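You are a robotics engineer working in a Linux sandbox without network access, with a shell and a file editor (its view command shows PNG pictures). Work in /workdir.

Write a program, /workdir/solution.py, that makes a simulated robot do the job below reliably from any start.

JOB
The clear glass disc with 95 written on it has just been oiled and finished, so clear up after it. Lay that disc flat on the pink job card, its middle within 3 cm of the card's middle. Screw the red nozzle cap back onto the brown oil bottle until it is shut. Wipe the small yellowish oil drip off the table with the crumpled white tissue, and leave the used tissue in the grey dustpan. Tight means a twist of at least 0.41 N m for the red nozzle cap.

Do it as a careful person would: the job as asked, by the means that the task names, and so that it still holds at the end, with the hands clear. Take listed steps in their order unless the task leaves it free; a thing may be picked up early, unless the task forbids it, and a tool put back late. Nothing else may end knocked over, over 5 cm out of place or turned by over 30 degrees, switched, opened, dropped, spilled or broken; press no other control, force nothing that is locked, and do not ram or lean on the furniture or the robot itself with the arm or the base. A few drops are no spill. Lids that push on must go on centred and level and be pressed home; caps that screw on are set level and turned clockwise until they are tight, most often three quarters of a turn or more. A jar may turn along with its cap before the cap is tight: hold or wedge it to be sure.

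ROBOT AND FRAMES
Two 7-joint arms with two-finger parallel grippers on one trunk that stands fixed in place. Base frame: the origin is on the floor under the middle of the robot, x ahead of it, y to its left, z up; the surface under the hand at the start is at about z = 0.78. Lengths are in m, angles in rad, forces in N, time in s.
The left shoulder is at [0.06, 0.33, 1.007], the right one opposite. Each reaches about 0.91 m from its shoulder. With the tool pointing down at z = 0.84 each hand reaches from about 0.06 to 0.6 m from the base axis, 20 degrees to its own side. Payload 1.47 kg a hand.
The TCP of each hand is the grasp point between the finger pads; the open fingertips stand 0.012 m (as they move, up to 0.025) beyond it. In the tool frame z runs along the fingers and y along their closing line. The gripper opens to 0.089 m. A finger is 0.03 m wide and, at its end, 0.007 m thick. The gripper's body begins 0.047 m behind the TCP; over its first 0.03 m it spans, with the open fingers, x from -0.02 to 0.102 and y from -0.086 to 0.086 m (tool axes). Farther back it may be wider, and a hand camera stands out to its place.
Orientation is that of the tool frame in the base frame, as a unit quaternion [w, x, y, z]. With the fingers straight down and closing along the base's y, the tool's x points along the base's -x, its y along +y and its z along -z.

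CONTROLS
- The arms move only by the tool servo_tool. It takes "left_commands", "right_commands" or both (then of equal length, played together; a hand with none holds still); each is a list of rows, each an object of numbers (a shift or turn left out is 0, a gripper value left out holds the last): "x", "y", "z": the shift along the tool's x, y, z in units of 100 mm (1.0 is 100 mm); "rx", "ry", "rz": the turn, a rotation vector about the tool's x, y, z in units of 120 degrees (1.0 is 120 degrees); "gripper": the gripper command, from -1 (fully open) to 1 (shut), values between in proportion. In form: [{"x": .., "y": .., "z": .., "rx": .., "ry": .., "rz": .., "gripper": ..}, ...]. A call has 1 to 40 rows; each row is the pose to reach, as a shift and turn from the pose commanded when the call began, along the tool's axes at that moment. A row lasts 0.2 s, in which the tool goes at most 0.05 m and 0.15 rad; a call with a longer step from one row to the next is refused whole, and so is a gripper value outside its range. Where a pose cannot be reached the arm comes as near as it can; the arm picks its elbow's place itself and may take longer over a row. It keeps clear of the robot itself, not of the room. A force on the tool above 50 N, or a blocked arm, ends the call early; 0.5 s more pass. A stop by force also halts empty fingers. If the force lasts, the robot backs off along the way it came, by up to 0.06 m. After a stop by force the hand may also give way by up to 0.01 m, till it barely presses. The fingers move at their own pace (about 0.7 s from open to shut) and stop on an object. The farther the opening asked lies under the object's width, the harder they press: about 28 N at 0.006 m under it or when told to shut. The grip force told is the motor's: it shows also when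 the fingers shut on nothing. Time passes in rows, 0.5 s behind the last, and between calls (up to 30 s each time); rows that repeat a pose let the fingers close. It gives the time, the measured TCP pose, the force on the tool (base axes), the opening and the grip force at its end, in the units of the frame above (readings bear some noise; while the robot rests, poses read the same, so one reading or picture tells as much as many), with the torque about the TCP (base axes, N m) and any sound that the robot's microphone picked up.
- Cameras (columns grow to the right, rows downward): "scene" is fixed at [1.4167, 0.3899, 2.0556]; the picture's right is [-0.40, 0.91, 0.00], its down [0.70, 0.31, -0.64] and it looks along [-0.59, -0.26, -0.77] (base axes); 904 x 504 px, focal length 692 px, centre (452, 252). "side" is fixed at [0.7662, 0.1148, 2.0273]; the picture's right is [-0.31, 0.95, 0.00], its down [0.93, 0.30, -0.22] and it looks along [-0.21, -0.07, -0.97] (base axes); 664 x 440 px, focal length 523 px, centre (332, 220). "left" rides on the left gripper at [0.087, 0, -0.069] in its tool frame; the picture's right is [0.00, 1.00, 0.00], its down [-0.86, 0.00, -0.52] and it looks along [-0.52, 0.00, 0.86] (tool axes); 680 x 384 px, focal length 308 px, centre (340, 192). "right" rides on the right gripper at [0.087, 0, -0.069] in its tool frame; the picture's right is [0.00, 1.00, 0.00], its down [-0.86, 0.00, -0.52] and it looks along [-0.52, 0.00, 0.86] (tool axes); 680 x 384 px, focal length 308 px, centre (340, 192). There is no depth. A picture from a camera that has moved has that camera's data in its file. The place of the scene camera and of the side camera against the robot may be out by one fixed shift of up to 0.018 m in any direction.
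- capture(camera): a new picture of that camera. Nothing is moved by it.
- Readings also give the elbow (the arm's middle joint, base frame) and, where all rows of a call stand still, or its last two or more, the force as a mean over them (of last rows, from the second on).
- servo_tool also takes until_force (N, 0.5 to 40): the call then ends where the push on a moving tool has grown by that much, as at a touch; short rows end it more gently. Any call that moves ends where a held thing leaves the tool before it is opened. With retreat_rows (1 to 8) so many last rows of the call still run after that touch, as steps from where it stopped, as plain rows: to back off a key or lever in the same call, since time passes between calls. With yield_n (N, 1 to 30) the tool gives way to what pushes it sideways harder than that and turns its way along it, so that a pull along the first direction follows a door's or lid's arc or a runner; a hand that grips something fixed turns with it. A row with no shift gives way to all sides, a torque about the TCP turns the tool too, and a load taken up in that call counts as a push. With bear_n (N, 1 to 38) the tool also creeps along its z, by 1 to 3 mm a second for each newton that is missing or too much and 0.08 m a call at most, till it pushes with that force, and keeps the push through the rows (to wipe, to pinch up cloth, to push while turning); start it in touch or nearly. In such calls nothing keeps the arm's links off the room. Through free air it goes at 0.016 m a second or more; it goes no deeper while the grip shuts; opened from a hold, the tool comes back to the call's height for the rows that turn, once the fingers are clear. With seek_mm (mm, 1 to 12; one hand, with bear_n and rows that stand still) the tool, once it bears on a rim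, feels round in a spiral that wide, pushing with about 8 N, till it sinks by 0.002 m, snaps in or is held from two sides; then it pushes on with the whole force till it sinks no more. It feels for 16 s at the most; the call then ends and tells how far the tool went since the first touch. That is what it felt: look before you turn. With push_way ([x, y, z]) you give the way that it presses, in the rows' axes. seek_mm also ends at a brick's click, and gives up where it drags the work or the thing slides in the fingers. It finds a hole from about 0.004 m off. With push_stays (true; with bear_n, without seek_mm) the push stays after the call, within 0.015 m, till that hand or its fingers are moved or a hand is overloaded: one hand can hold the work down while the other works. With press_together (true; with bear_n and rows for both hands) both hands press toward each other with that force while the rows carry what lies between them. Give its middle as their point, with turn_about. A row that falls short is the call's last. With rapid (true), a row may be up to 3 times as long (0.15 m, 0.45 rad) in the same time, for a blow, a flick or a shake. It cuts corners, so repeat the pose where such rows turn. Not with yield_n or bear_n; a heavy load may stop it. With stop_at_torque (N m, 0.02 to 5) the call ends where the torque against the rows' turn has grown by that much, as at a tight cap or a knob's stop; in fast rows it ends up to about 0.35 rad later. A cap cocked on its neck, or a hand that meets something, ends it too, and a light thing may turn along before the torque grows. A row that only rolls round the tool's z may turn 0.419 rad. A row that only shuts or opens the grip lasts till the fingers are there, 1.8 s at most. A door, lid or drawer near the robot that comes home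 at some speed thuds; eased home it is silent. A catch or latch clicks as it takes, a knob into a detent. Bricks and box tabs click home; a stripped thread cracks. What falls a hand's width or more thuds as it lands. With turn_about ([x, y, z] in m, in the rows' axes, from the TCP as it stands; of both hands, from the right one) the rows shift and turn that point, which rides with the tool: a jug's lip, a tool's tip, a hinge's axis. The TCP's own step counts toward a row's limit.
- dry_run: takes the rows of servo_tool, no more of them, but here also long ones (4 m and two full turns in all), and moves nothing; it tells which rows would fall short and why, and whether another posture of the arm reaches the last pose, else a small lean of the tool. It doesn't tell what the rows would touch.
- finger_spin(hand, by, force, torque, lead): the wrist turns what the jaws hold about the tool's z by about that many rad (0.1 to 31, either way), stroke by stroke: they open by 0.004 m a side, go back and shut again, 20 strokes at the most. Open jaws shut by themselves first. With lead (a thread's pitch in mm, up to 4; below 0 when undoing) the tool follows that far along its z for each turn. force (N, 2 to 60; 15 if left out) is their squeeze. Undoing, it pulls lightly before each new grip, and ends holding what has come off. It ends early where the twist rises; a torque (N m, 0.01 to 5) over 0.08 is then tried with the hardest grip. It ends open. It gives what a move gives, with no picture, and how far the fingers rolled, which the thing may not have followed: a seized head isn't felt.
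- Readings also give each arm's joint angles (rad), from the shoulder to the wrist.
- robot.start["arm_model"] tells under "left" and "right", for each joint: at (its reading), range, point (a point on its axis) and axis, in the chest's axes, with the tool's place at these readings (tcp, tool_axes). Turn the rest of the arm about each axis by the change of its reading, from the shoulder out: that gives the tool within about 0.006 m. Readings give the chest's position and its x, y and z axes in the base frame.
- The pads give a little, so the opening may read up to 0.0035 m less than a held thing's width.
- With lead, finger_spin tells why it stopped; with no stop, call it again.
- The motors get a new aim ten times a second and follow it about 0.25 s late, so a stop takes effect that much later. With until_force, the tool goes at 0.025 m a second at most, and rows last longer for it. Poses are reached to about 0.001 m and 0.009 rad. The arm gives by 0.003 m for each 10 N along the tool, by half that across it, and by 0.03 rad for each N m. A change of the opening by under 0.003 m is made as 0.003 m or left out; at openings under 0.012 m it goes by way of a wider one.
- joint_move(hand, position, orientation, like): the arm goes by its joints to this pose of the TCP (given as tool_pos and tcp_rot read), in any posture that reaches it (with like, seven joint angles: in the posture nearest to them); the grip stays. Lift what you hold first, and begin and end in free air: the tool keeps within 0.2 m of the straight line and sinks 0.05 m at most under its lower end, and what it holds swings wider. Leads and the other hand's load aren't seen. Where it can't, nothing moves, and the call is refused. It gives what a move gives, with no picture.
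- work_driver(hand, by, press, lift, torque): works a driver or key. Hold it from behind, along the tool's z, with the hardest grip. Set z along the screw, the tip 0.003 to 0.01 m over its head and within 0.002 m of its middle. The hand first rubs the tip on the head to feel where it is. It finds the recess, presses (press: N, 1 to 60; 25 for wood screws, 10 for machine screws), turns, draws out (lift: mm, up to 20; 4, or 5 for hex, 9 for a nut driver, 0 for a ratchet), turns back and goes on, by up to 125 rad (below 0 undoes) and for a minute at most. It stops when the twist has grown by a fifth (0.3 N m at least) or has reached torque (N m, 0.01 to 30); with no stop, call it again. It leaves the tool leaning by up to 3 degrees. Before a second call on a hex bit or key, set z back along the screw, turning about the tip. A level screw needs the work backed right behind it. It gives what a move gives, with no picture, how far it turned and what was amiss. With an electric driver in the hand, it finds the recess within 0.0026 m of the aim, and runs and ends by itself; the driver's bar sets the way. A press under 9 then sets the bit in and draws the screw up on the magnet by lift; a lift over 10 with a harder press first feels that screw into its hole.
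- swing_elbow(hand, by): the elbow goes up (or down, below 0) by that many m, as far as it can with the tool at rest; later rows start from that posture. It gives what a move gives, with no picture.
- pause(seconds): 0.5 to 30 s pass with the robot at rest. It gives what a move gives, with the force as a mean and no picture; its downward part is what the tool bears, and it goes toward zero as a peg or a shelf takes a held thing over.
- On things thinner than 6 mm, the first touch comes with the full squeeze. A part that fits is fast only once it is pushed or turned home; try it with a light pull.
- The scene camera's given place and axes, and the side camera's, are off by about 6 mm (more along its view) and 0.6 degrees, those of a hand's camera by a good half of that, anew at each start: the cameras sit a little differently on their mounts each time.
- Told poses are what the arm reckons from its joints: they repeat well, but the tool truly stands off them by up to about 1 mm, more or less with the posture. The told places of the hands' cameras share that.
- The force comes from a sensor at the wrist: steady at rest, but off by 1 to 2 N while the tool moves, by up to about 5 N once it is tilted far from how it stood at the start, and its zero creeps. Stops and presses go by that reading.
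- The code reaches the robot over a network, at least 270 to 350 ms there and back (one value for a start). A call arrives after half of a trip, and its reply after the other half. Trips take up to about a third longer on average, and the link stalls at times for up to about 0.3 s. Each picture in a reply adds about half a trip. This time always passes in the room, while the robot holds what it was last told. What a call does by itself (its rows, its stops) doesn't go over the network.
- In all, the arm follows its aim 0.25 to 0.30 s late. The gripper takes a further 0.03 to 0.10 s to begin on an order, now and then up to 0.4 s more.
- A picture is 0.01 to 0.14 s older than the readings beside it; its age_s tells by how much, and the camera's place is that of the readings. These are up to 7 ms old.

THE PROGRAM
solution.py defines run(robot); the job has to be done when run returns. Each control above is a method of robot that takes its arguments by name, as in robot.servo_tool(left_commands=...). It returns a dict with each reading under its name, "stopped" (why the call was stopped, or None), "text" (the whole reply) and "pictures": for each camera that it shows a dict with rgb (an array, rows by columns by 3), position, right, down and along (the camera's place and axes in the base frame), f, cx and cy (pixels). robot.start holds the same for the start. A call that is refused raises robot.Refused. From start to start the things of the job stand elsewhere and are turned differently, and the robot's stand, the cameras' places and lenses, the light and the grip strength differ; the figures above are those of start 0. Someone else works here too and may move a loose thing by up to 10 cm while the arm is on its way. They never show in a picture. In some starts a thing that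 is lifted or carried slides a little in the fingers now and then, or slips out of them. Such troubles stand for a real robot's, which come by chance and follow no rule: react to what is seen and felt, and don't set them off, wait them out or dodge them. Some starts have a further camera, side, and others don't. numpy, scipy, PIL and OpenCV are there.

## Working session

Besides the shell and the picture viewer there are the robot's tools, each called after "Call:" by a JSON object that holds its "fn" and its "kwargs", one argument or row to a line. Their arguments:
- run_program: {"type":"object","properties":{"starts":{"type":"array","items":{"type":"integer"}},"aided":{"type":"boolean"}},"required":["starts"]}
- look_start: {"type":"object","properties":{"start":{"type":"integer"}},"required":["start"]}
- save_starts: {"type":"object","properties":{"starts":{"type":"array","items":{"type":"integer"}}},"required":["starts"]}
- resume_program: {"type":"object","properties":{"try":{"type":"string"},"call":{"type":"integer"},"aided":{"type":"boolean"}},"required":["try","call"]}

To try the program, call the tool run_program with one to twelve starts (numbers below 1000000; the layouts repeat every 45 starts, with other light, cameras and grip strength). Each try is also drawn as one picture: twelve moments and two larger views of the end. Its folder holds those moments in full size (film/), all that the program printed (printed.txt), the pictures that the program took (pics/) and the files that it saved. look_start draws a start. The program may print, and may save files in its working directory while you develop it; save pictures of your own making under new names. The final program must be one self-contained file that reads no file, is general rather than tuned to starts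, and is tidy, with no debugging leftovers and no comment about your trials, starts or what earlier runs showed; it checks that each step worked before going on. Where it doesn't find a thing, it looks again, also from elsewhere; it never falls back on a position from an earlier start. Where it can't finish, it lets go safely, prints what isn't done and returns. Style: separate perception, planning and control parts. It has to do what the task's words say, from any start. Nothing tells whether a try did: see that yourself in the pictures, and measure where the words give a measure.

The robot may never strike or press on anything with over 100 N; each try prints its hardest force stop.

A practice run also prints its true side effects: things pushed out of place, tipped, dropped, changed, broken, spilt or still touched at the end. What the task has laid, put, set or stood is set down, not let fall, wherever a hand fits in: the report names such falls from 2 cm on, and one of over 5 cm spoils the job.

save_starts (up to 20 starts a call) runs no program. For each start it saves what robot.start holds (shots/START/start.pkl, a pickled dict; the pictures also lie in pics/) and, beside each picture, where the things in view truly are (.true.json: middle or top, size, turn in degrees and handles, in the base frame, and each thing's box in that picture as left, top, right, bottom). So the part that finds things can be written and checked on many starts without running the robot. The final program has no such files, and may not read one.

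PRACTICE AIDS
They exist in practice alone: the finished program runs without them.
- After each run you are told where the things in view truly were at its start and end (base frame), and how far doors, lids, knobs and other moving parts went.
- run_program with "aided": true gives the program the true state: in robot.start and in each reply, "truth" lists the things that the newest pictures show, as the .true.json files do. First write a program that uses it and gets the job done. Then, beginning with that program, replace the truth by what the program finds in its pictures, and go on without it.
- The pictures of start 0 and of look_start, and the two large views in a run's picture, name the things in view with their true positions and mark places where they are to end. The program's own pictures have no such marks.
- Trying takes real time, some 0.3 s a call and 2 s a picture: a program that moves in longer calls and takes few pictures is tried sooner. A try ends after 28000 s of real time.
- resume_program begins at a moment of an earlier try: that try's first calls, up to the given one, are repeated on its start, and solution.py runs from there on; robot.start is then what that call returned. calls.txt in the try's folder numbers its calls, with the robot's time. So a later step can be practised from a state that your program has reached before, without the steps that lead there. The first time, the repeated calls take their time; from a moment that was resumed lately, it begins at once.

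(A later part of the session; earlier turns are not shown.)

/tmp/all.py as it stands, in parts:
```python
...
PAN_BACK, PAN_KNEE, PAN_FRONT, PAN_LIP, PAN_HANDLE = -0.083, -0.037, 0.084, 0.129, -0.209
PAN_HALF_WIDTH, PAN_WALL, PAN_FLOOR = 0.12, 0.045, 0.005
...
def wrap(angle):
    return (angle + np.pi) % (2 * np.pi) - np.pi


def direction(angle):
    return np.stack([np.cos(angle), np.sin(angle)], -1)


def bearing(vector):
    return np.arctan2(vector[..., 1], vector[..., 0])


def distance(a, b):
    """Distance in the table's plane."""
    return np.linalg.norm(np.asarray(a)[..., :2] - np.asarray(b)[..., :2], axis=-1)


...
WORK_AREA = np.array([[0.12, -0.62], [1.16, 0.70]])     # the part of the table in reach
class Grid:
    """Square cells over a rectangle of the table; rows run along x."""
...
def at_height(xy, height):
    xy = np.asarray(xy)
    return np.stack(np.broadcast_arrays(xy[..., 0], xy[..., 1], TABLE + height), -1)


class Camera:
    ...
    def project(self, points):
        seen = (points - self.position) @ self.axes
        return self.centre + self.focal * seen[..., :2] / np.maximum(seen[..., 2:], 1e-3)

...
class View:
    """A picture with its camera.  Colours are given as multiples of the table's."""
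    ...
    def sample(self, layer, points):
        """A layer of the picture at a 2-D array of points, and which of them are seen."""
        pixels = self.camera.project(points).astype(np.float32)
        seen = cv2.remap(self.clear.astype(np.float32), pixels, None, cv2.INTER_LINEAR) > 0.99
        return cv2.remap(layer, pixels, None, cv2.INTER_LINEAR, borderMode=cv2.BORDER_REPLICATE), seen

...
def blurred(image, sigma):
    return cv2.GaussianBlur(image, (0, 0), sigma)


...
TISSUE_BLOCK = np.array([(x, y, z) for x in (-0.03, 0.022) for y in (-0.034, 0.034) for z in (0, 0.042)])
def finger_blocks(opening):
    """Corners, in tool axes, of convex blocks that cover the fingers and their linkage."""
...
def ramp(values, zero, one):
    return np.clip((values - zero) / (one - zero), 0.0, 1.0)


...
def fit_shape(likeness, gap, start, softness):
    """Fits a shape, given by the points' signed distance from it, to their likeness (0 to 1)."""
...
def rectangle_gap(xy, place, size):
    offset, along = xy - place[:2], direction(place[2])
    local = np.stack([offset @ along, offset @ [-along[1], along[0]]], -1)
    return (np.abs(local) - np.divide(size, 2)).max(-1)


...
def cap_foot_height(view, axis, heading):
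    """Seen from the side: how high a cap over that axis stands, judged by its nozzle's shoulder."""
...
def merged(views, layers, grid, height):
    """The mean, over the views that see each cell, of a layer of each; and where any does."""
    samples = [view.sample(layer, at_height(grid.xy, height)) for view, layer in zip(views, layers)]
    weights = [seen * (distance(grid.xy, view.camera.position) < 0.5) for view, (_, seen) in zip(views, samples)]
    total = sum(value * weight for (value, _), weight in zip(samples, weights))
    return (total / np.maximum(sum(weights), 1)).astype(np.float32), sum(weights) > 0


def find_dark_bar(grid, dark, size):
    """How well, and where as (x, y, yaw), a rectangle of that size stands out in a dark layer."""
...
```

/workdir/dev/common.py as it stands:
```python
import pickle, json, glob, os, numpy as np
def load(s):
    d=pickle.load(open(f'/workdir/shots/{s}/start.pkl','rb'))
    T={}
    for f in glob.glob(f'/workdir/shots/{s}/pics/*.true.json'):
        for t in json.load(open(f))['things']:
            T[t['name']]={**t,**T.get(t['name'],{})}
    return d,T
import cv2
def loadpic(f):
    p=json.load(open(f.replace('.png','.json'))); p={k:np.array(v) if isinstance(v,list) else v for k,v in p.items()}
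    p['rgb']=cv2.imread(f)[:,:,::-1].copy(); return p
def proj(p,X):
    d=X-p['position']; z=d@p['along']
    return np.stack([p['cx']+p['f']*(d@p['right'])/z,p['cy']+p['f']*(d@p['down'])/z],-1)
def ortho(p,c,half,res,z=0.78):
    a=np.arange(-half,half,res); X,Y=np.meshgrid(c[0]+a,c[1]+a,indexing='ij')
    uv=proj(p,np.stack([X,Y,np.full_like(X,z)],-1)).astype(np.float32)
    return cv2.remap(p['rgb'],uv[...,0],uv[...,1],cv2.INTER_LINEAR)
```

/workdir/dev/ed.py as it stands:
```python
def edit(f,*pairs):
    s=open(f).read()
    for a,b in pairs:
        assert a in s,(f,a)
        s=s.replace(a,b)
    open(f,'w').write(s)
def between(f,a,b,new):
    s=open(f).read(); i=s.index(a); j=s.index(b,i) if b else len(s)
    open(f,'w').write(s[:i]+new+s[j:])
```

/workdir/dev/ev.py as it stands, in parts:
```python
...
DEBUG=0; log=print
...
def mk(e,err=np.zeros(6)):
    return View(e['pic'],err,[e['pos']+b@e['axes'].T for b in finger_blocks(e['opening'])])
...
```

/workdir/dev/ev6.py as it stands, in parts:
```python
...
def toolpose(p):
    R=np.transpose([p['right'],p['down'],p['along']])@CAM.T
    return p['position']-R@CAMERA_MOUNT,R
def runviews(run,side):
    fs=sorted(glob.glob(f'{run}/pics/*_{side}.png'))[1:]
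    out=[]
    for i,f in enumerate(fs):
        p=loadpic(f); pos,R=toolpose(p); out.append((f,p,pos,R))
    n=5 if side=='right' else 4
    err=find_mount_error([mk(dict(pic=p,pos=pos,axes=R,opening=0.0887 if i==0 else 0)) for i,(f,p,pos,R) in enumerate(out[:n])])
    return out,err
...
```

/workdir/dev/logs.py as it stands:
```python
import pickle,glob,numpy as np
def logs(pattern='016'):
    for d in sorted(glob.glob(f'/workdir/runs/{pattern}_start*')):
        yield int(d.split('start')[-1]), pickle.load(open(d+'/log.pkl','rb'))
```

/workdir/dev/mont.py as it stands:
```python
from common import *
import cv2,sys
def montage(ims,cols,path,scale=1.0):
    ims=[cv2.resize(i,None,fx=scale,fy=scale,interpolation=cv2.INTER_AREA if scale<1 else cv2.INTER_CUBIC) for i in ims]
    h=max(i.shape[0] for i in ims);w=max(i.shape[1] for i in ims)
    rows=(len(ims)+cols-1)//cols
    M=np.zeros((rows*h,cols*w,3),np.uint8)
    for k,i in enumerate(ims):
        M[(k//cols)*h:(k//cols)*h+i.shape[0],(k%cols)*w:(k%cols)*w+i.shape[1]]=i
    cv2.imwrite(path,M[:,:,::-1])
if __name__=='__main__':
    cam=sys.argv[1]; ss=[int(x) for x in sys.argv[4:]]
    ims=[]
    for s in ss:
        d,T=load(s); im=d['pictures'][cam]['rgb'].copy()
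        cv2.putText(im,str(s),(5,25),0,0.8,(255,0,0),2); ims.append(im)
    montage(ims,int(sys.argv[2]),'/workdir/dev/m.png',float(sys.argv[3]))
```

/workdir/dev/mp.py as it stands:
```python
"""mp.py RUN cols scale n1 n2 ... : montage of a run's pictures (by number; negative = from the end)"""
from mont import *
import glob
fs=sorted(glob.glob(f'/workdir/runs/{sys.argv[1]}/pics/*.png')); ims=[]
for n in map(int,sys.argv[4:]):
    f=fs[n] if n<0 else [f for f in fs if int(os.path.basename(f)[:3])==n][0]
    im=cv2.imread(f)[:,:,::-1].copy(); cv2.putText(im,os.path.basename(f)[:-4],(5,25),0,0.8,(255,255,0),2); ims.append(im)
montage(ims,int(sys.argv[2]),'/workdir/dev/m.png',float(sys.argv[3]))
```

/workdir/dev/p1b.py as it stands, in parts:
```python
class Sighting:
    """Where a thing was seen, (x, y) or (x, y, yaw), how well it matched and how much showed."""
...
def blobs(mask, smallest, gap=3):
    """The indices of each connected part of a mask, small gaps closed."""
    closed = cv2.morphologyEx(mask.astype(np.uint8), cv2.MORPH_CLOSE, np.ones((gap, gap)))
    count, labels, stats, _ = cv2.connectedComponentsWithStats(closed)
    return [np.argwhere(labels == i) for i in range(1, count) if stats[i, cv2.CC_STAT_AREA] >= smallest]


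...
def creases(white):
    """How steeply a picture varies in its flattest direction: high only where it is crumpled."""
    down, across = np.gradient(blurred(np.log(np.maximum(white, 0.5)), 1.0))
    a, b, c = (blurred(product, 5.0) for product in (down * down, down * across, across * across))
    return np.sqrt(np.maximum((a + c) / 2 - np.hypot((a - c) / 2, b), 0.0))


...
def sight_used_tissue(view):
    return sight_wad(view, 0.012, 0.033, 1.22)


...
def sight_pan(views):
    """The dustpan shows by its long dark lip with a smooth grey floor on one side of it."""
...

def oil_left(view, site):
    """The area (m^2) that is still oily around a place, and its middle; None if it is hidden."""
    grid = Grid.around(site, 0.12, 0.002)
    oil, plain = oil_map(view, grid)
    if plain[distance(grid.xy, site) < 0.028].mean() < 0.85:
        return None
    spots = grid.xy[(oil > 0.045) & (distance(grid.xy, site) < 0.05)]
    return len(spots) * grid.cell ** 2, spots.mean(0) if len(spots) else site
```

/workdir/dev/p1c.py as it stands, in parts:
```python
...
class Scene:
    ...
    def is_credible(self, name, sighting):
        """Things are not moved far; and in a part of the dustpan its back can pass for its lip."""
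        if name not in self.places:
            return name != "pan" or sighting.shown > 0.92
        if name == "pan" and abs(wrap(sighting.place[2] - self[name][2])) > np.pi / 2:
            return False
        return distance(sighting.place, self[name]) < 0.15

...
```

```bash
cd /workdir/dev; ls ../runs/028_start131/pics/*right.png | head -30 | xargs -n1 basename | tr '\n' ' '; cat > ev15.py <<'E'
from ev6 import *
ims=[]
for run in sys.argv[1:]:
    V,err=runviews('../runs/'+run,'right'); k=0; print(run,err)
    for f,p,pos,R in V:
        if abs(R[2,2])<0.2:
            k+=1
            if 1<k<9:
                h=bearing(R[:2,2]); v=View(p,err); ax=pos[:2]+0.014*direction(h)
                print(os.path.basename(f),pos,round(h,2),'%.4f'%cap_foot_height(v,ax,h))
                im=p['rgb'].copy()
                for z in (.108,.117,.121,.13):
                    q=v.camera.project(at_height(ax+np.array([[-.03],[.03]])*direction(h+np.pi/2),z)).astype(int)
                    cv2.line(im,tuple(q[0].tolist()),tuple(q[1].tolist()),(0,255,0),1)
                ims.append(im[:300,190:490])
montage(ims,5,'m.png',1.0)
E
python3 ev15.py 028_start131 028_start126
```

```text
000_right.png 001_right.png 004_right.png 007_right.png 009_right.png 012_right.png 077_right.png 079_right.png 100_right.png 102_right.png 112_right.png 131_right.png 133_right.png 137_right.png 147_right.png 154_right.png 162_right.png 164_right.png 167_right.png 169_right.png 176_right.png 179_right.png 181_right.png 184_right.png 202_right.png 204_right.png 207_right.png 217_right.png 219_right.png 222_right.png 028_start131 [-0.0035  0.0006  0.0014 -0.0033  0.004  -0.0024]
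079_right.png [0.3786 0.2904 0.8356] 0.44 0.0860
100_right.png [0.4051 0.3038 0.8351] 0.45 0.1073
102_right.png [0.4049 0.304  0.8351] 0.46 0.0966
112_right.png [0.4045 0.3049 0.8354] 0.44 0.0912
131_right.png [0.4389 0.2709 0.9249] 2.2 0.1072
133_right.png [0.4384 0.2717 0.8347] 2.2 0.1014
137_right.png [0.4212 0.2951 0.8357] 2.19 0.0944
028_start126 [-0.0037 -0.001  -0.0016 -0.0011 -0.0035 -0.0006]
083_right.png [0.4112 0.3897 0.8359] 0.66 0.0860
102_right.png [0.4344 0.4082 0.8363] 0.66 0.1070
105_right.png [0.4342 0.4082 0.8363] 0.66 0.0978
114_right.png [0.4343 0.4081 0.8364] 0.65 0.0937
```

View /workdir/dev/m.png

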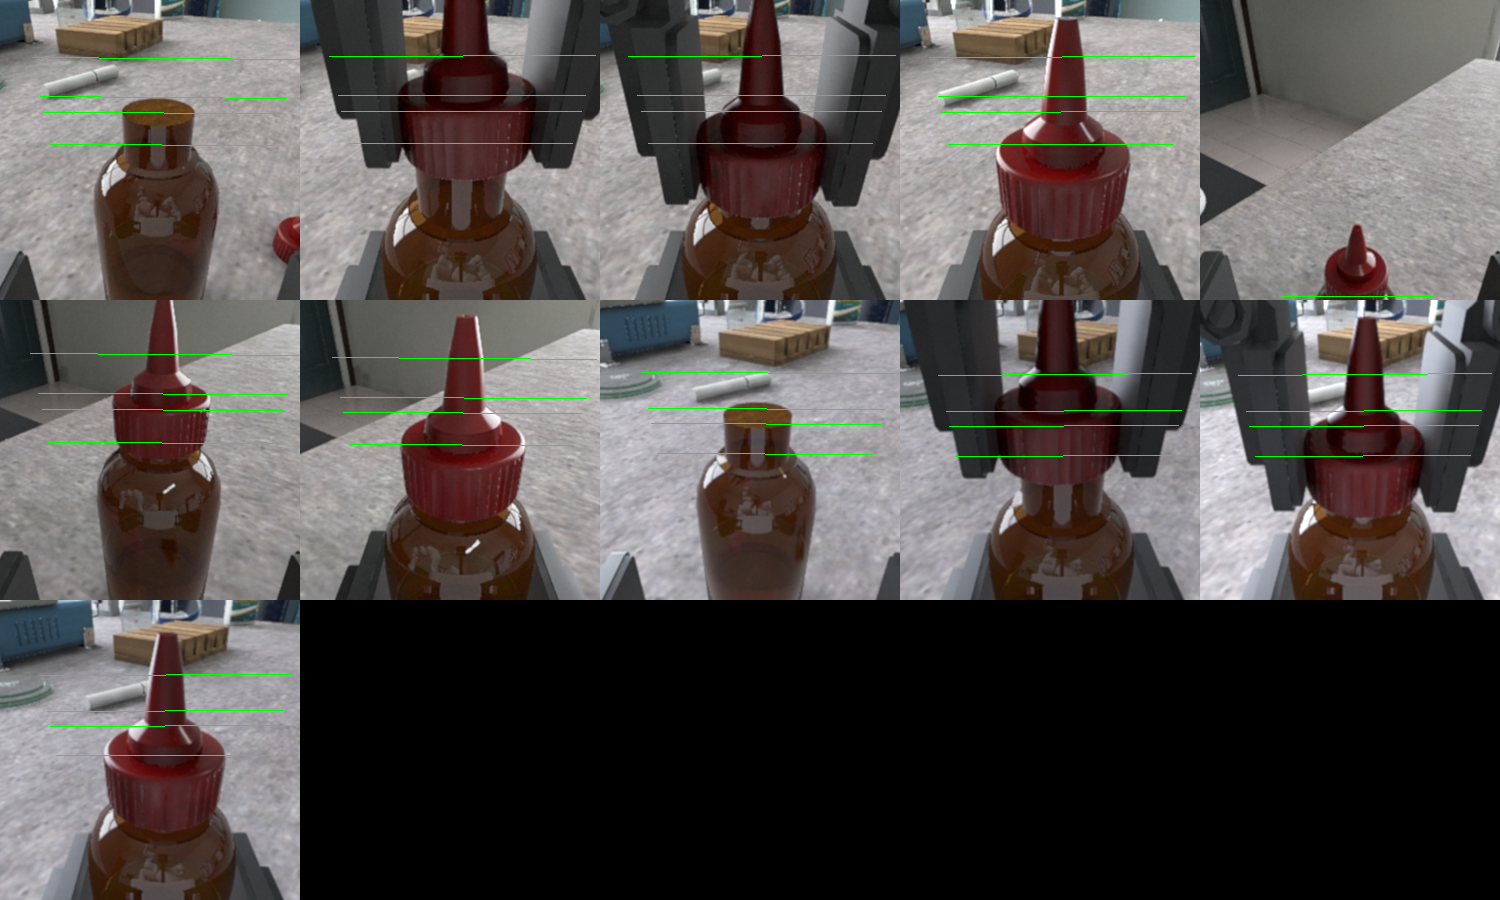

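```bash
cd /workdir/dev; tail -12 ../runs/028_start157/calls.txt; ls ../runs/028_start157/pics/*right.png | xargs -n1 basename | tr '\n' ' ' | cut -c1-420; echo;  ls ../runs/028_start156/pics/*right.png | xargs -n1 basename | tr '\n' ' '; python3 mp.py 028_start157 3 0.75 4 7 9 12 $(ls ../runs/028_start157/pics/*right.png | xargs -n1 basename | cut -c1-3 | sed -n '16p;21p' | sed 's/^0*//')
```

```text
206 626.4 s capture
207 632.6 s servo_tool
208 632.9 s capture
209 639.3 s servo_tool
210 639.6 s capture
211 647.8 s servo_tool
212 648.1 s capture
213 654.9 s servo_tool
214 655.2 s capture
215 661.5 s servo_tool
216 661.8 s capture
217 670.5 s servo_tool
000_right.png 001_right.png 004_right.png 007_right.png 009_right.png 012_right.png 060_right.png 063_right.png 083_right.png 094_right.png 102_right.png 105_right.png 107_right.png 121_right.png 123_right.png 126_right.png 129_right.png 131_right.png 134_right.png 136_right.png 138_right.png 141_right.png 143_right.png 147_right.png 149_right.png 153_right.png 155_right.png 157_right.png 160_right.png 162_right.png 

000_right.png 001_right.png 004_right.png 007_right.png 009_right.png 012_right.png 061_right.png 064_right.png 085_right.png 088_right.png 097_right.png 105_right.png 108_right.png 110_right.png 124_right.png 126_right.png 132_right.png 133_right.png 135_right.png 138_right.png 140_right.png 
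```

View /workdir/dev/m.png

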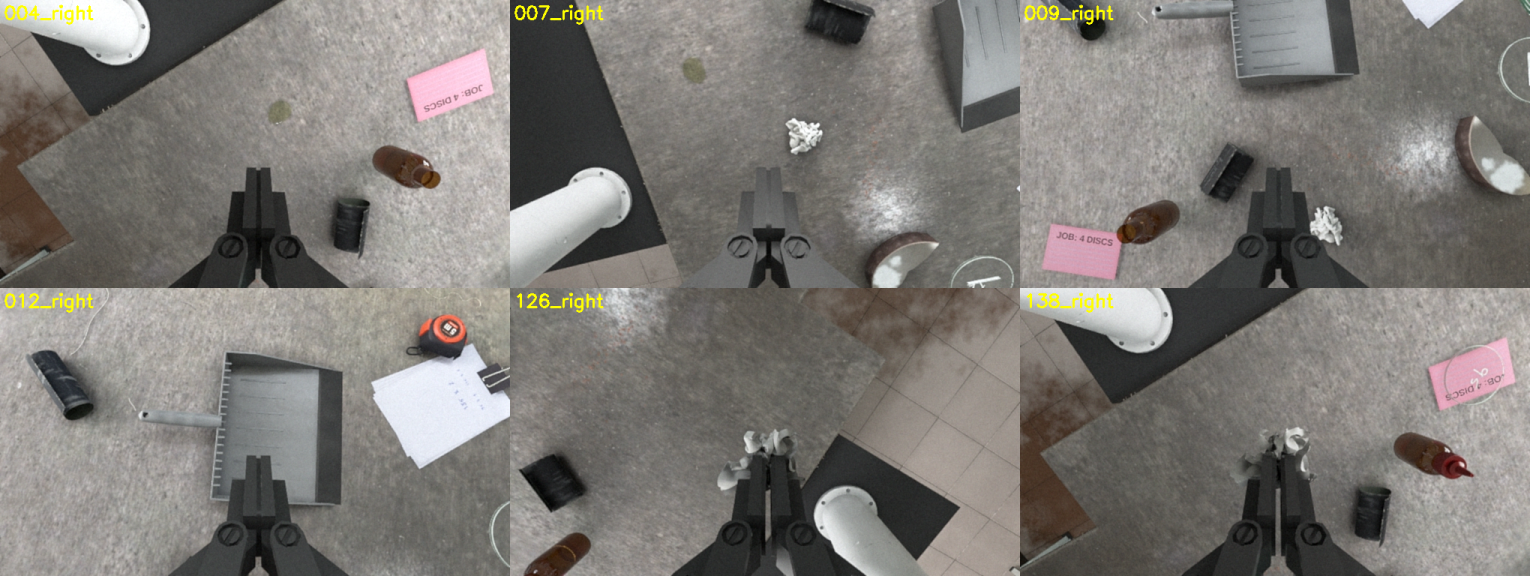

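```bash
cd /workdir/dev; cat ev9.py; cat > ev16.py <<'E'
from ev6 import *
def survey(run):
    out=[]
    for side,n in (('right',5),('left',4)):
        V,err=runviews('../runs/'+run,side)
        out+=[mk(dict(pic=p,pos=pos,axes=R,opening=.0887 if i==0 else 0),err) for i,(f,p,pos,R) in enumerate(V[:n])]
    return out
if __name__=='__main__':
    views=survey('028_start157')
    grid = Grid(WORK_AREA + [[0.13, 0.0], [0.05, 0.0]], 0.004)
    lip = (PAN_LIP - PAN_FRONT, 2 * PAN_HALF_WIDTH)
    dark, seen = merged(views, [ramp(view.grey, 0.78, 0.58) for view in views], grid, 0.003)
    g,_=merged(views,[v.grey for v in views],grid,.003)
    score, start = find_dark_bar(grid, dark * seen, lip); print(score,start)
    near = seen & (distance(grid.xy, start) < 0.16)
    fit = fit_shape(dark[near], lambda p: rectangle_gap(grid.xy[near], p, lip), start, 0.002); print(fit.place,fit.match)
    grains = [np.abs(blurred(view.grey, 0.8) / blurred(view.grey, 2.0) - 1) for view in views]
    grain, _ = merged(views, grains, grid, 0.003)
    for yaw in (fit.place[2], fit.place[2] + np.pi):
        place = np.array([*(fit.place[:2] - (PAN_LIP + PAN_FRONT) / 2 * direction(yaw)), yaw])
        floor = seen & (rectangle_gap(grid.xy, place, (0.14, 0.2)) < 0)
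        print(np.median(grain[floor if floor.sum() > 150 else seen]), place, seen[rectangle_gap(grid.xy, place, (2 * PAN_LIP, 2 * PAN_HALF_WIDTH)) < 0].mean())
    G=lambda a:np.dstack([np.clip(a,0,255).astype(np.uint8)]*3)[::-1,::-1]
    montage([G(dark*255),G(g*150),G(grain*5000)],3,'m1.png',1.5)
E
python3 ev16.py; python3 mp.py 028_start156 3 0.75 124 126 132 133 135 138
```

```text
from ev6 import *
for f in ['p1c.py','p2_planning.py']: exec(compile(open(f).read(),f,'exec'))
from common import load
def log(*a,**k): pass
def runscene(run):
    views=[]
    for side,n in (('right',5),('left',4)):
        V,err=runviews(run,side)
        views+=[mk(dict(pic=p,pos=pos,axes=R,opening=0.0887 if i==0 else 0),err) for i,(f,p,pos,R) in enumerate(V[:n])]
    sc=Scene(); sc.update(views,'pan'); sc.note_clutter(views); return sc
if __name__=='__main__':
    sc=runscene('../runs/022_start131'); print(sc.places); print(np.round(sc.clutter[(sc.clutter[:,0]<.75)&(np.abs(sc.clutter[:,1])<.55)],2).tolist())
    pickle.dump((sc.places,sc.clutter),open('sc131.pkl','wb'))
    d,T=load(41); L,R=Arm(d,'left'),Arm(d,'right'); sc.places['disc']=sc['card'][:2]
    for by in (0.035,0.07,0.11,0.16):
        print(by,[('S' if plan_bottle_shift(L,sc,p) is not None else '-')+('H' if plan_hold(R,L,sc,p) else '-') for p in sc['bottle']+by*direction(np.arange(0,6.2,np.pi/6))])
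0.77464354 [np.float64(0.862), np.float64(-0.33199999999999996), np.float64(1.6580627893946132)]
[ 0.8622 -0.3317  1.6826] 0.89652626401897
0.0103246495 [ 0.8741 -0.4376  1.6826] 1.0
0.0075257462 [ 0.8503 -0.2259  4.8242] 1.0
```

View /workdir/dev/m1.png

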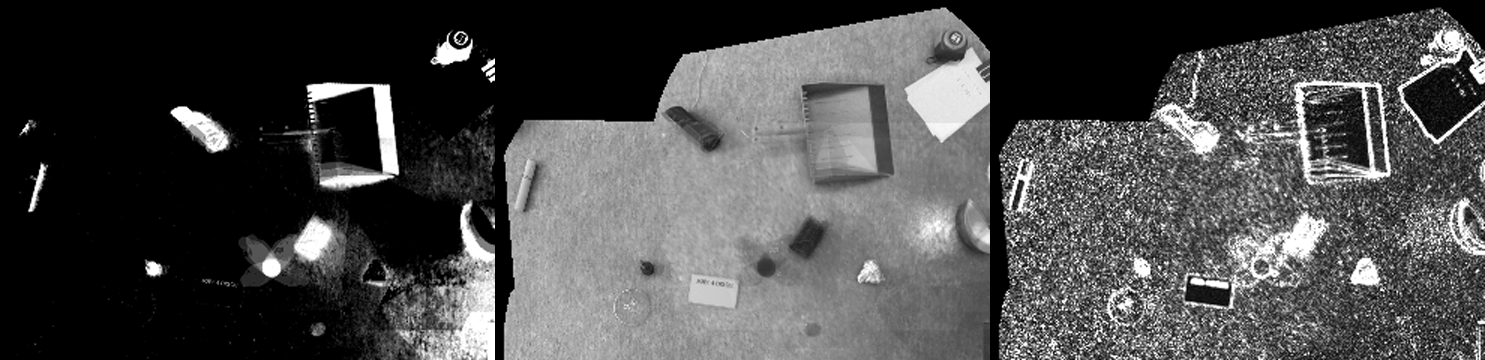

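View /workdir/dev/m.png

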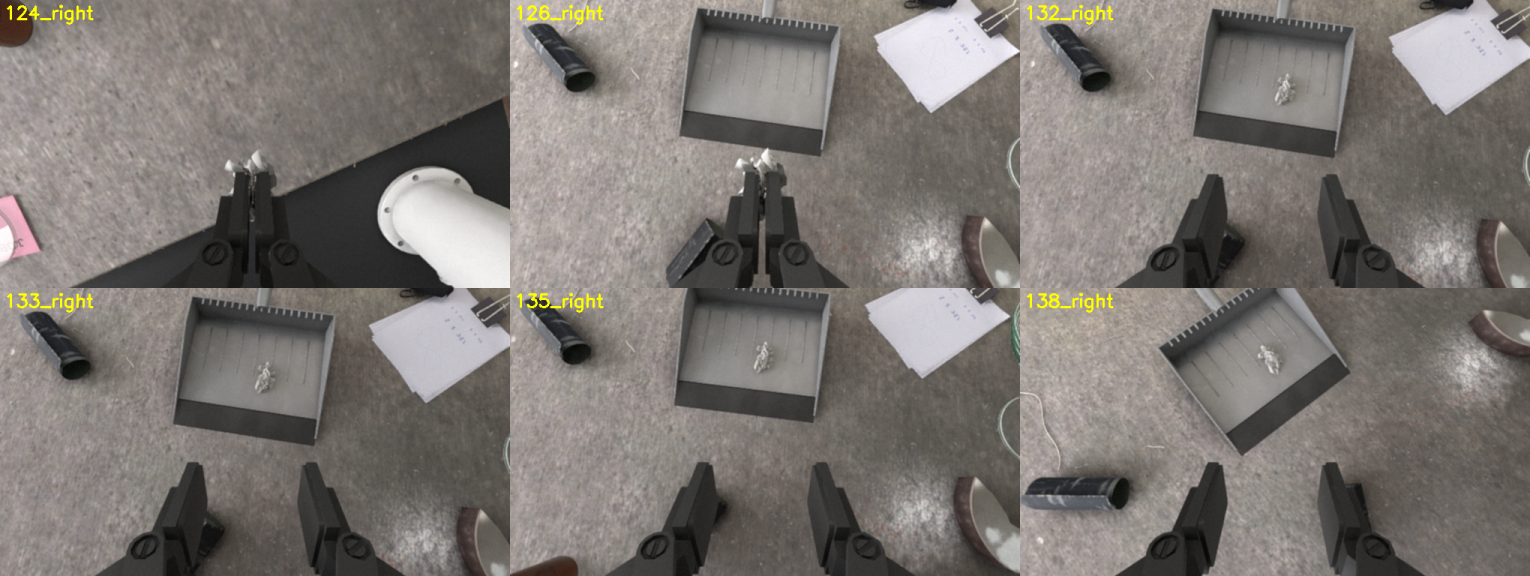

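```bash
cd /workdir/dev; cat common.py | head -30; cat > cache.py <<'E'
"""per-run mount errors, cached"""
from ev6 import *
def cached(run,side):
    f=f'/tmp/err_{run}_{side}.npy'
    fs=sorted(glob.glob(f'../runs/{run}/pics/*_{side}.png'))[1:]
    if not os.path.exists(f): np.save(f,runviews('../runs/'+run,side)[1])
    return fs,np.load(f)
def view_of(f,err,opening,tissue=False):
    p=loadpic(f); pos,R=toolpose(p)
    return View(p,err,[pos+b@R.T for b in finger_blocks(opening)+([TISSUE_BLOCK] if tissue else [])])
def survey(run):
    out=[]
    for side,n in (('right',5),('left',4)):
        fs,err=cached(run,side); out+=[view_of(f,err,.0887 if i==0 else 0) for i,f in enumerate(fs[:n])]
    return out
def truth(run):
    from common import load
    return load(int(run.split('start')[1])%45)[1]
def runs(*pre): return sorted(os.path.basename(r) for p in pre for r in glob.glob(f'../runs/{p}_*'))
if __name__=='__main__':
    for r in runs('020','022','025','026','027','028')[int(sys.argv[1])::2]: cached(r,'left'); cached(r,'right')
E
python3 cache.py 0 & python3 cache.py 1; wait; python3 -c "
from cache import *
print(truth('028_start157'))" | cut -c1-1500
```

```text
import pickle, json, glob, os, numpy as np
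def load(s):
    d=pickle.load(open(f'/workdir/shots/{s}/start.pkl','rb'))
    T={}
    for f in glob.glob(f'/workdir/shots/{s}/pics/*.true.json'):
        for t in json.load(open(f))['things']:
            T[t['name']]={**t,**T.get(t['name'],{})}
    return d,T
import cv2
def loadpic(f):
    p=json.load(open(f.replace('.png','.json'))); p={k:np.array(v) if isinstance(v,list) else v for k,v in p.items()}
    p['rgb']=cv2.imread(f)[:,:,::-1].copy(); return p
def proj(p,X):
    d=X-p['position']; z=d@p['along']
    return np.stack([p['cx']+p['f']*(d@p['right'])/z,p['cy']+p['f']*(d@p['down'])/z],-1)
def ortho(p,c,half,res,z=0.78):
    a=np.arange(-half,half,res); X,Y=np.meshgrid(c[0]+a,c[1]+a,indexing='ij')
    uv=proj(p,np.stack([X,Y,np.full_like(X,z)],-1)).astype(np.float32)
    return cv2.remap(p['rgb'],uv[...,0],uv[...,1],cv2.INTER_LINEAR)
{'seamed glass disc': {'name': 'seamed glass disc', 'centre': [0.388, 0.333, 0.782], 'size': [0.095, 0.095, 0.005], 'yaw': -52.0, 'tilt': 0, 'foot_top_z': [0.78, 0.785], 'box': [477, 215, 526, 264]}, 'job card': {'name': 'job card', 'centre': [0.432, 0.115, 0.781], 'size': [0.127, 0.076, 0.002], 'yaw': -98.0, 'tilt': 0, 'foot_top_z': [0.78, 0.782], 'box': [351, 185, 426, 250]}, 'oil bottle': {'name': 'oil bottle', 'centre': [0.495, -0.026, 0.834], 'size': [0.051, 0.051, 0.108], 'yaw': 164.0, 'tilt': 0, 'foot_top_z': [0.78, 0.888], 'box': [294, 198, 323, 232]}, 'crumpled tissue': {'name': 'crumpled tissue', 'centre': [0.484, -0.3, 0.796], 'corners': [[0.508, -0.286, 0.791], [0.455, -0.275, 0.78], [0.454, -0.323, 0.799], [0.506, -0.32, 0.78]], 'top_z': 0.812, 'own_corners': [[0.455, -0.275, 0.78], [0.461, -0.329, 0.792], [0.506, -0.32, 0.78], [0.51, -0.29, 0.79]], 'lies_open': 0.26, 'box': [171, 140, 203, 174]}, 'dustpan': {'name': 'dustpan',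 'top': [0.852, -0.222, 0.785], 'size': [0.143, 0.202], 'yaw': -84.0}, 'curled sandpaper': {'name': 'curled sandpaper', 'centre': [0.571, -0.132, 0.801], 'corners': [[0.622, -0.135, 0.791], [0.547, -0.088, 0.791], [0.517, -0.135, 0.796], [0.593, -0.181, 0.796]], 'top_z': 0.83, 'own_corners': [[0.608, -0.157, 0.83], [0.533, -0.11, 0.83], [0.542, -0.094, 0.81], [0.618, -0.14, 0.809]], 'lies_open': 0.36, 'box': [215, 206, 269, 257]}, 'red nozzle cap': {'name': 'red nozzle cap', 'centre': [0.49, 0.29, 0.802], 'size': [0.033, 0.033, 0.044], 'yaw
```

```bash
cd /workdir/dev; cat > ev17.py <<'E'
from cache import *
def stats(views,T):
    grid = Grid(WORK_AREA + [[0.13, 0.0], [0.05, 0.0]], 0.004)
    lip = (PAN_LIP - PAN_FRONT, 2 * PAN_HALF_WIDTH)
    dark, seen = merged(views, [ramp(view.grey, 0.78, 0.58) for view in views], grid, 0.003)
    g,_=merged(views,[v.grey for v in views],grid,.003)
    score, start = find_dark_bar(grid, dark * seen, lip)
    near = seen & (distance(grid.xy, start) < 0.16)
    fit = fit_shape(dark[near], lambda p: rectangle_gap(grid.xy[near], p, lip), start, 0.002)
    grains = [np.abs(blurred(view.grey, 0.8) / blurred(view.grey, 2.0) - 1) for view in views]
    grain, _ = merged(views, grains, grid, 0.003)
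    out=[]
    for yaw in (fit.place[2], fit.place[2] + np.pi):
        place = np.array([*(fit.place[:2] - (PAN_LIP + PAN_FRONT) / 2 * direction(yaw)), yaw])
        floor = seen & (rectangle_gap(grid.xy, place, (0.14, 0.2)) < 0)
        front = seen & (rectangle_gap(grid.xy, np.array([*(place[:2]+.052*direction(yaw)),yaw]), (0.044, 0.17)) < 0)
        if front.sum()<50: out.append((distance(place,T['top']),0,0,0,0)); continue
        tab=np.median(grain[near&(dark<.1)&(g<1.3)&(rectangle_gap(grid.xy,place,(.28,.27))>0)])
        out.append((distance(place,T['top']),np.median(grain[floor])*1e3,np.median(grain[front])*1e3,np.median(g[front]),((grain[front]<.5*np.median(grain[seen]))&(g[front]<1.35)).mean()))
    out.sort()
    return 'score %.2f match %.2f tab %.1f | '%(score,fit.match,np.median(grain[seen])*1e3)+' | '.join('off %.3f old %.1f new %.1f grey %.2f share %.2f'%o for o in out)
for r in runs('020','022','026','028'):
    print(r,stats(survey(r),truth(r)['dustpan']))
E
python3 ev17.py
```

```text
020_start100 score 0.75 match 0.87 tab 18.3 | off 0.006 old 3.6 new 2.5 grey 1.14 share 0.99 | off 0.219 old 27.9 new 23.1 grey 1.07 share 0.02
020_start101 score 0.84 match 0.94 tab 14.7 | off 0.006 old 3.7 new 2.5 grey 1.15 share 0.99 | off 0.219 old 10.7 new 10.4 grey 0.95 share 0.27
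020_start102 score 0.76 match 0.89 tab 12.3 | off 0.005 old 3.8 new 2.1 grey 1.09 share 0.97 | off 0.218 old 9.8 new 11.1 grey 0.93 share 0.21
020_start103 score 0.68 match 0.85 tab 17.5 | off 0.005 old 6.3 new 4.3 grey 1.07 share 0.96 | off 0.218 old 22.0 new 18.2 grey 1.03 share 0.05
020_start104 score 0.81 match 0.88 tab 15.3 | off 0.005 old 4.9 new 3.2 grey 1.05 share 0.97 | off 0.217 old 17.3 new 16.2 grey 1.05 share 0.07
020_start107 score 0.79 match 0.91 tab 14.9 | off 0.003 old 5.2 new 3.8 grey 1.03 share 0.86 | off 0.216 old 14.8 new 14.1 grey 1.04 share 0.12
020_start110 score 0.80 match 0.90 tab 16.7 | off 0.005 old 5.6 new 4.0 grey 1.06 share 0.92 | off 0.217 old 24.4 new 19.3 grey 1.02 share 0.05
020_start114 score 0.88 match 0.93 tab 16.4 | off 0.004 old 5.5 new 2.5 grey 1.07 share 0.97 | off 0.217 old 16.7 new 17.9 grey 0.99 share 0.13
022_start119 score 0.75 match 0.86 tab 16.5 | off 0.005 old 6.9 new 5.4 grey 1.06 share 0.90 | off 0.218 old 18.5 new 17.7 grey 1.05 share 0.07
022_start120 score 0.66 match 0.76 tab 13.8 | off 0.007 old 6.1 new 4.3 grey 1.08 share 0.82 | off 0.219 old 16.2 new 14.1 grey 1.07 share 0.14
022_start121 score 0.89 match 0.93 tab 17.1 | off 0.005 old 6.2 new 3.8 grey 1.13 share 0.93 | off 0.218 old 19.4 new 18.4 grey 1.06 share 0.15
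022_start123 score 0.86 match 0.92 tab 17.0 | off 0.005 old 4.5 new 2.4 grey 1.10 share 0.97 | off 0.218 old 16.5 new 19.5 grey 0.95 share 0.14
022_start126 score 0.79 match 0.93 tab 14.0 | off 0.005 old 3.8 new 2.7 grey 1.11 share 0.93 | off 0.217 old 17.6 new 16.9 grey 0.92 share 0.06
022_start131 score 0.81 match 0.90 tab 14.4 | off 0.003 old 3.4 new 2.1 grey 1.09 share 0.98 | off 0.216 old 11.8 new 12.8 grey 0.95 share 0.23
026_start16 score 0.80 match 0.93 tab 13.8 | off 0.003 old 5.0 new 3.5 grey 1.15 share 0.95 | off 0.215 old 11.3 new 11.2 grey 0.92 share 0.22
026_start3 score 0.86 match 0.91 tab 16.4 | off 0.003 old 7.4 new 3.3 grey 1.08 share 0.93 | off 0.216 old 16.3 new 15.5 grey 1.14 share 0.18
026_start5 score 0.76 match 0.90 tab 13.9 | off 0.003 old 3.9 new 2.0 grey 1.04 share 0.97 | off 0.216 old 13.0 new 13.8 grey 0.95 share 0.16
026_start9 score 0.70 match 0.88 tab 15.0 | off 0.003 old 5.7 new 4.1 grey 1.06 share 0.89 | off 0.216 old 21.5 new 20.4 grey 1.01 share 0.04
028_start126 score 0.79 match 0.93 tab 14.0 | off 0.004 old 3.7 new 2.7 grey 1.11 share 0.93 | off 0.217 old 17.6 new 17.0 grey 0.92 share 0.06
028_start131 score 0.81 match 0.90 tab 14.4 | off 0.003 old 3.5 new 1.9 grey 1.09 share 0.98 | off 0.216 old 11.3 new 12.4 grey 0.96 share 0.24
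028_start139 score 0.80 match 0.91 tab 17.0 | off 0.003 old 5.5 new 3.6 grey 1.11 share 0.92 | off 0.216 old 14.4 new 14.6 grey 1.01 share 0.24
028_start142 score 0.79 match 0.92 tab 14.0 | off 0.005 old 3.7 new 2.7 grey 1.09 share 0.98 | off 0.217 old 13.0 new 12.0 grey 1.04 share 0.19
028_start153 score 0.83 match 0.90 tab 15.6 | off 0.003 old 4.7 new 2.7 grey 1.10 share 0.96 | off 0.216 old 15.9 new 16.4 grey 1.14 share 0.19
028_start154 score 0.86 match 0.93 tab 13.9 | off 0.004 old 4.3 new 2.9 grey 1.12 share 0.98 | off 0.216 old 12.4 new 11.6 grey 0.94 share 0.19
028_start156 score 0.75 match 0.92 tab 14.4 | off 0.005 old 4.7 new 3.5 grey 1.12 share 0.95 | off 0.218 old 15.1 new 12.2 grey 1.05 share 0.16
028_start157 score 0.77 match 0.90 tab 17.0 | off 0.004 old 7.5 new 4.6 grey 1.14 share 0.88 | off 0.217 old 10.3 new 13.1 grey 0.89 share 0.22
028_start160 score 0.69 match 0.77 tab 15.2 | off 0.003 old 3.9 new 2.4 grey 1.11 share 0.94 | off 0.215 old 16.3 new 15.1 grey 1.16 share 0.17
028_start163 score 0.85 match 0.92 tab 17.9 | off 0.004 old 6.7 new 4.9 grey 1.06 share 0.85 | off 0.217 old 12.7 new 17.8 grey 0.88 share 0.16
028_start169 score 0.75 match 0.91 tab 15.0 | off 0.005 old 4.1 new 2.5 grey 1.05 share 0.97 | off 0.218 old 18.8 new 14.4 grey 1.03 share 0.07
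028_start172 score 0.84 match 0.91 tab 16.1 | off 0.003 old 4.3 new 2.5 grey 1.11 share 0.97 | off 0.216 old 12.9 new 12.9 grey 1.10 share 0.24
```

```bash
cd /workdir/dev; cat > /tmp/e.py <<'E'
from ed import *
between('p1b.py','    grains = [np.abs(blurred(view.grey, 0.8)','def oil_left','''    grains = [np.abs(blurred(view.grey, 0.8) / blurred(view.grey, 2.0) - 1) for view in views]
    grain, _ = merged(views, grains, grid, 0.003)
    grey, _ = merged(views, [view.grey for view in views], grid, 0.003)
    like_floor = (grain < 0.5 * np.median(grain[seen])) & (grey > 0.7) & (grey < 1.4)
    sides = []
    for yaw in (fit.place[2], fit.place[2] + np.pi):
        strip = np.array([*(fit.place[:2] - 0.055 * direction(yaw)), yaw])
        strip = seen & (rectangle_gap(grid.xy, strip, (0.044, 0.17)) < 0)
        sides.append((like_floor[strip].sum() / (strip.sum() + 10), yaw))
    (outside, _), (inside, yaw) = sorted(sides)
    place = np.array([*(fit.place[:2] - (PAN_LIP + PAN_FRONT) / 2 * direction(yaw)), yaw])
    shown = seen[rectangle_gap(grid.xy, place, (2 * PAN_LIP, 2 * PAN_HALF_WIDTH)) < 0].mean()
    if DEBUG: print('pan %.2f %.2f in %.2f out %.2f shown %.2f' % (score, fit.match, inside, outside, shown), place)  # DEV
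    if fit.match > 0.6 and inside > max(outside + 0.25, 0.5) and shown > 0.7:
        yield Sighting(place, fit.match, shown)


''')
edit('p1c.py',('> np.pi / 2:','> np.pi / 3:'))
E
PYTHONPATH=. python3 /tmp/e.py; cat > ev18.py <<'E'
from cache import *
import ev
def wadstats(view,height=0.012):
    grid = Grid(WORK_AREA, 0.0015)
    white, seen = view.sample(view.rgb.min(2), at_height(grid.xy, height))
    seen &= distance(grid.xy, view.camera.position) < 0.45
    C=creases(white)
    for blob in blobs((C > 0.034) & seen, 200):
        wad = np.zeros(white.shape, np.uint8); wad[tuple(blob.T)] = 1
        mid, sides, _ = cv2.minAreaRect(grid.place(blob).astype(np.float32))
        border = cv2.dilate(wad, np.ones((9, 9))) > cv2.dilate(wad, np.ones((3, 3)))
        ground = np.median(white[border]); inner = white[cv2.erode(wad, np.ones((7, 7))) > 0] / ground
        if len(inner)<5: continue
        yield np.array(mid), 'n %4d sides %.3f %.3f compact %.2f seen %.2f ground %.2f pct %.2f %.2f %.2f peak %.3f'%(len(blob),min(sides),max(sides),len(blob)*grid.cell**2/np.prod(sides),seen[border].mean(),ground,*np.percentile(inner,[10,50,85]),C[tuple(blob.T)].max())
for r in runs('022','028'):
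    fs,err=cached(r,'right'); T=truth(r)['dustpan']; pan=np.array([*T['top'][:2],np.radians(T['yaw'])])
    if 'in pan' not in open(f'../runs/{r}/printed.txt').read(): continue
    print(r)
    for f in fs[-5:]:
        v=view_of(f,err,.05)
        if distance(v.camera.position,pan)>.4: continue
        ok=[s.place for s in sight_used_tissue(v)]; pn=[np.round([distance(s.place,pan),wrap(s.place[2]-pan[2])],3) for s in sight_pan([v])]
        print('  ',os.path.basename(f)[:3],'pan',*pn,len(ok),[s for m,s in wadstats(v) if rectangle_gap(m,pan,(.15,.2))<0])
E
python3 ev18.py
```

```text
022_start119
   153 pan [0.007 0.014] 0 []
   159 pan [0.007 0.014] 0 ['n  653 sides 0.035 0.052 compact 0.80 seen 1.00 ground 0.98 pct 0.77 0.99 1.19 peak 0.055']
   160 pan [0.007 0.014] 0 ['n  593 sides 0.033 0.050 compact 0.81 seen 1.00 ground 0.98 pct 0.78 0.99 1.19 peak 0.056']
   162 pan [0.008 0.015] 1 ['n  557 sides 0.034 0.047 compact 0.78 seen 1.00 ground 0.98 pct 0.79 1.01 1.23 peak 0.054']
022_start120
   145 pan 1 []
   161 pan [ 0.007 -0.004] 0 []
   166 pan [ 0.007 -0.004] 1 ['n  653 sides 0.040 0.045 compact 0.82 seen 1.00 ground 0.98 pct 0.80 1.05 1.32 peak 0.063']
   167 pan [ 0.007 -0.004] 1 ['n  597 sides 0.033 0.052 compact 0.78 seen 1.00 ground 0.98 pct 0.82 1.04 1.32 peak 0.056']
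022_start121
   146 pan 0 ['n 1766 sides 0.032 0.170 compact 0.72 seen 1.00 ground 0.85 pct 0.59 0.92 1.40 peak 0.091']
   148 pan [0.006 0.008] 0 ['n  248 sides 0.015 0.054 compact 0.69 seen 0.60 ground 0.75 pct 0.85 0.95 1.19 peak 0.055']
   154 pan [0.005 0.012] 1 ['n  532 sides 0.029 0.055 compact 0.74 seen 1.00 ground 0.93 pct 0.51 0.86 1.24 peak 0.074', 'n  840 sides 0.026 0.106 compact 0.69 seen 1.00 ground 0.79 pct 0.70 0.94 1.31 peak 0.067', 'n  600 sides 0.033 0.055 compact 0.74 seen 1.00 ground 1.05 pct 0.70 0.98 1.24 peak 0.052']
   155 pan [0.005 0.012] 1 ['n 1391 sides 0.029 0.165 compact 0.66 seen 1.00 ground 0.82 pct 0.65 0.91 1.32 peak 0.074', 'n  685 sides 0.033 0.060 compact 0.77 seen 1.00 ground 1.05 pct 0.70 0.96 1.25 peak 0.052']
022_start123
   143 pan 1 []
   159 pan [0.005 0.002] 0 []
   165 pan [0.005 0.001] 1 ['n  800 sides 0.041 0.055 compact 0.81 seen 1.00 ground 0.94 pct 0.76 1.03 1.29 peak 0.053']
   166 pan [0.005 0.001] 1 ['n  820 sides 0.044 0.053 compact 0.80 seen 1.00 ground 0.93 pct 0.82 1.08 1.35 peak 0.056']
028_start126
   159 pan [0.004 0.008] 0 []
   165 pan [0.004 0.004] 0 ['n  271 sides 0.025 0.027 compact 0.89 seen 1.00 ground 0.92 pct 0.97 1.22 1.50 peak 0.046']
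   166 pan [0.004 0.004] 0 ['n  536 sides 0.029 0.059 compact 0.70 seen 1.00 ground 0.91 pct 0.93 1.25 1.49 peak 0.052']
   168 pan [0.004 0.004] 1 ['n  605 sides 0.035 0.058 compact 0.68 seen 1.00 ground 0.93 pct 0.89 1.11 1.40 peak 0.049']
028_start139
   109 pan 1 []
   125 pan [0.004 0.005] 0 ['n  979 sides 0.027 0.130 compact 0.62 seen 1.00 ground 0.76 pct 0.64 0.95 1.34 peak 0.070']
   131 pan [0.004 0.009] 0 ['n  987 sides 0.036 0.128 compact 0.49 seen 1.00 ground 0.75 pct 0.63 0.99 1.34 peak 0.072', 'n  615 sides 0.033 0.047 compact 0.90 seen 1.00 ground 0.92 pct 0.86 1.10 1.33 peak 0.045']
   132 pan [0.004 0.009] 1 ['n  985 sides 0.036 0.130 compact 0.47 seen 1.00 ground 0.75 pct 0.65 0.99 1.34 peak 0.072', 'n  603 sides 0.034 0.047 compact 0.85 seen 1.00 ground 0.92 pct 0.84 1.08 1.33 peak 0.047']
028_start142
   106 pan 1 []
   122 pan [0.005 0.007] 0 []
   128 pan [0.005 0.008] 1 ['n  825 sides 0.037 0.059 compact 0.86 seen 1.00 ground 0.92 pct 0.89 1.08 1.28 peak 0.051']
   129 pan [0.005 0.008] 1 ['n  843 sides 0.038 0.059 compact 0.85 seen 1.00 ground 0.92 pct 0.89 1.08 1.28 peak 0.049']
028_start153
   109 pan 1 []
   125 pan [0.002 0.003] 0 ['n  549 sides 0.026 0.067 compact 0.70 seen 1.00 ground 0.74 pct 0.76 0.92 1.32 peak 0.061']
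   131 pan [0.003 0.005] 1 ['n  505 sides 0.027 0.064 compact 0.67 seen 1.00 ground 0.75 pct 0.80 0.92 1.28 peak 0.056', 'n  951 sides 0.045 0.060 compact 0.79 seen 1.00 ground 0.89 pct 0.83 1.07 1.36 peak 0.055']
   132 pan [0.003 0.006] 1 ['n  499 sides 0.025 0.066 compact 0.68 seen 1.00 ground 0.74 pct 0.81 0.94 1.25 peak 0.054', 'n  935 sides 0.045 0.059 compact 0.80 seen 1.00 ground 0.89 pct 0.85 1.08 1.35 peak 0.057']
028_start154
   132 pan [0.004 0.001] 0 ['n  463 sides 0.033 0.042 compact 0.75 seen 1.00 ground 0.91 pct 0.92 1.10 1.27 peak 0.046']
   134 pan [0.004 0.001] 0 ['n  438 sides 0.028 0.049 compact 0.73 seen 1.00 ground 0.89 pct 0.91 1.10 1.22 peak 0.047']
   137 pan [0.003 0.002] 0 ['n  548 sides 0.031 0.045 compact 0.87 seen 1.00 ground 0.98 pct 0.83 1.05 1.30 peak 0.048']
   139 pan [0.004 0.002] 0 ['n  536 sides 0.041 0.046 compact 0.63 seen 1.00 ground 0.84 pct 0.97 1.15 1.33 peak 0.042']
   141 pan [0.003 0.001] 1 ['n  691 sides 0.045 0.046 compact 0.77 seen 0.89 ground 0.80 pct 0.90 1.15 1.35 peak 0.054']
028_start156
   132 pan [0.005 0.003] 0 []
   133 pan [0.005 0.003] 0 []
   135 pan [0.004 0.003] 0 []
   138 pan [0.004 0.004] 0 []
   140 pan [0.005 0.001] 0 ['n  330 sides 0.027 0.039 compact 0.71 seen 1.00 ground 0.94 pct 0.70 1.00 1.34 peak 0.042']
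028_start160
   123 pan [0.002 0.009] 0 []
   129 pan [0.003 0.009] 1 ['n  926 sides 0.049 0.052 compact 0.80 seen 1.00 ground 0.98 pct 0.78 1.03 1.29 peak 0.061']
   130 pan [0.002 0.008] 1 ['n  914 sides 0.051 0.051 compact 0.79 seen 1.00 ground 0.98 pct 0.78 1.04 1.32 peak 0.060']
028_start163
   127 pan [ 0.004 -0.007] 0 []
   133 pan [ 0.004 -0.008] 1 ['n  959 sides 0.051 0.057 compact 0.75 seen 1.00 ground 0.94 pct 0.70 0.97 1.28 peak 0.072']
   135 pan [ 0.004 -0.008] 1 ['n  961 sides 0.048 0.059 compact 0.77 seen 1.00 ground 0.94 pct 0.72 0.97 1.28 peak 0.068']
   138 pan [ 0.003 -0.008] 1 ['n 1042 sides 0.047 0.064 compact 0.78 seen 1.00 ground 0.98 pct 0.76 1.03 1.31 peak 0.060']
   139 pan [ 0.003 -0.008] 1 ['n 1080 sides 0.047 0.067 compact 0.77 seen 1.00 ground 0.98 pct 0.76 1.02 1.35 peak 0.060']
028_start169
   148 pan 1 []
   164 pan [ 0.004 -0.008] 0 []
   169 pan [ 0.005 -0.009] 1 ['n 1057 sides 0.051 0.057 compact 0.82 seen 1.00 ground 0.93 pct 0.76 1.02 1.31 peak 0.066']
   170 pan [ 0.005 -0.009] 1 ['n 1036 sides 0.050 0.057 compact 0.82 seen 1.00 ground 0.93 pct 0.77 1.02 1.31 peak 0.066']
```

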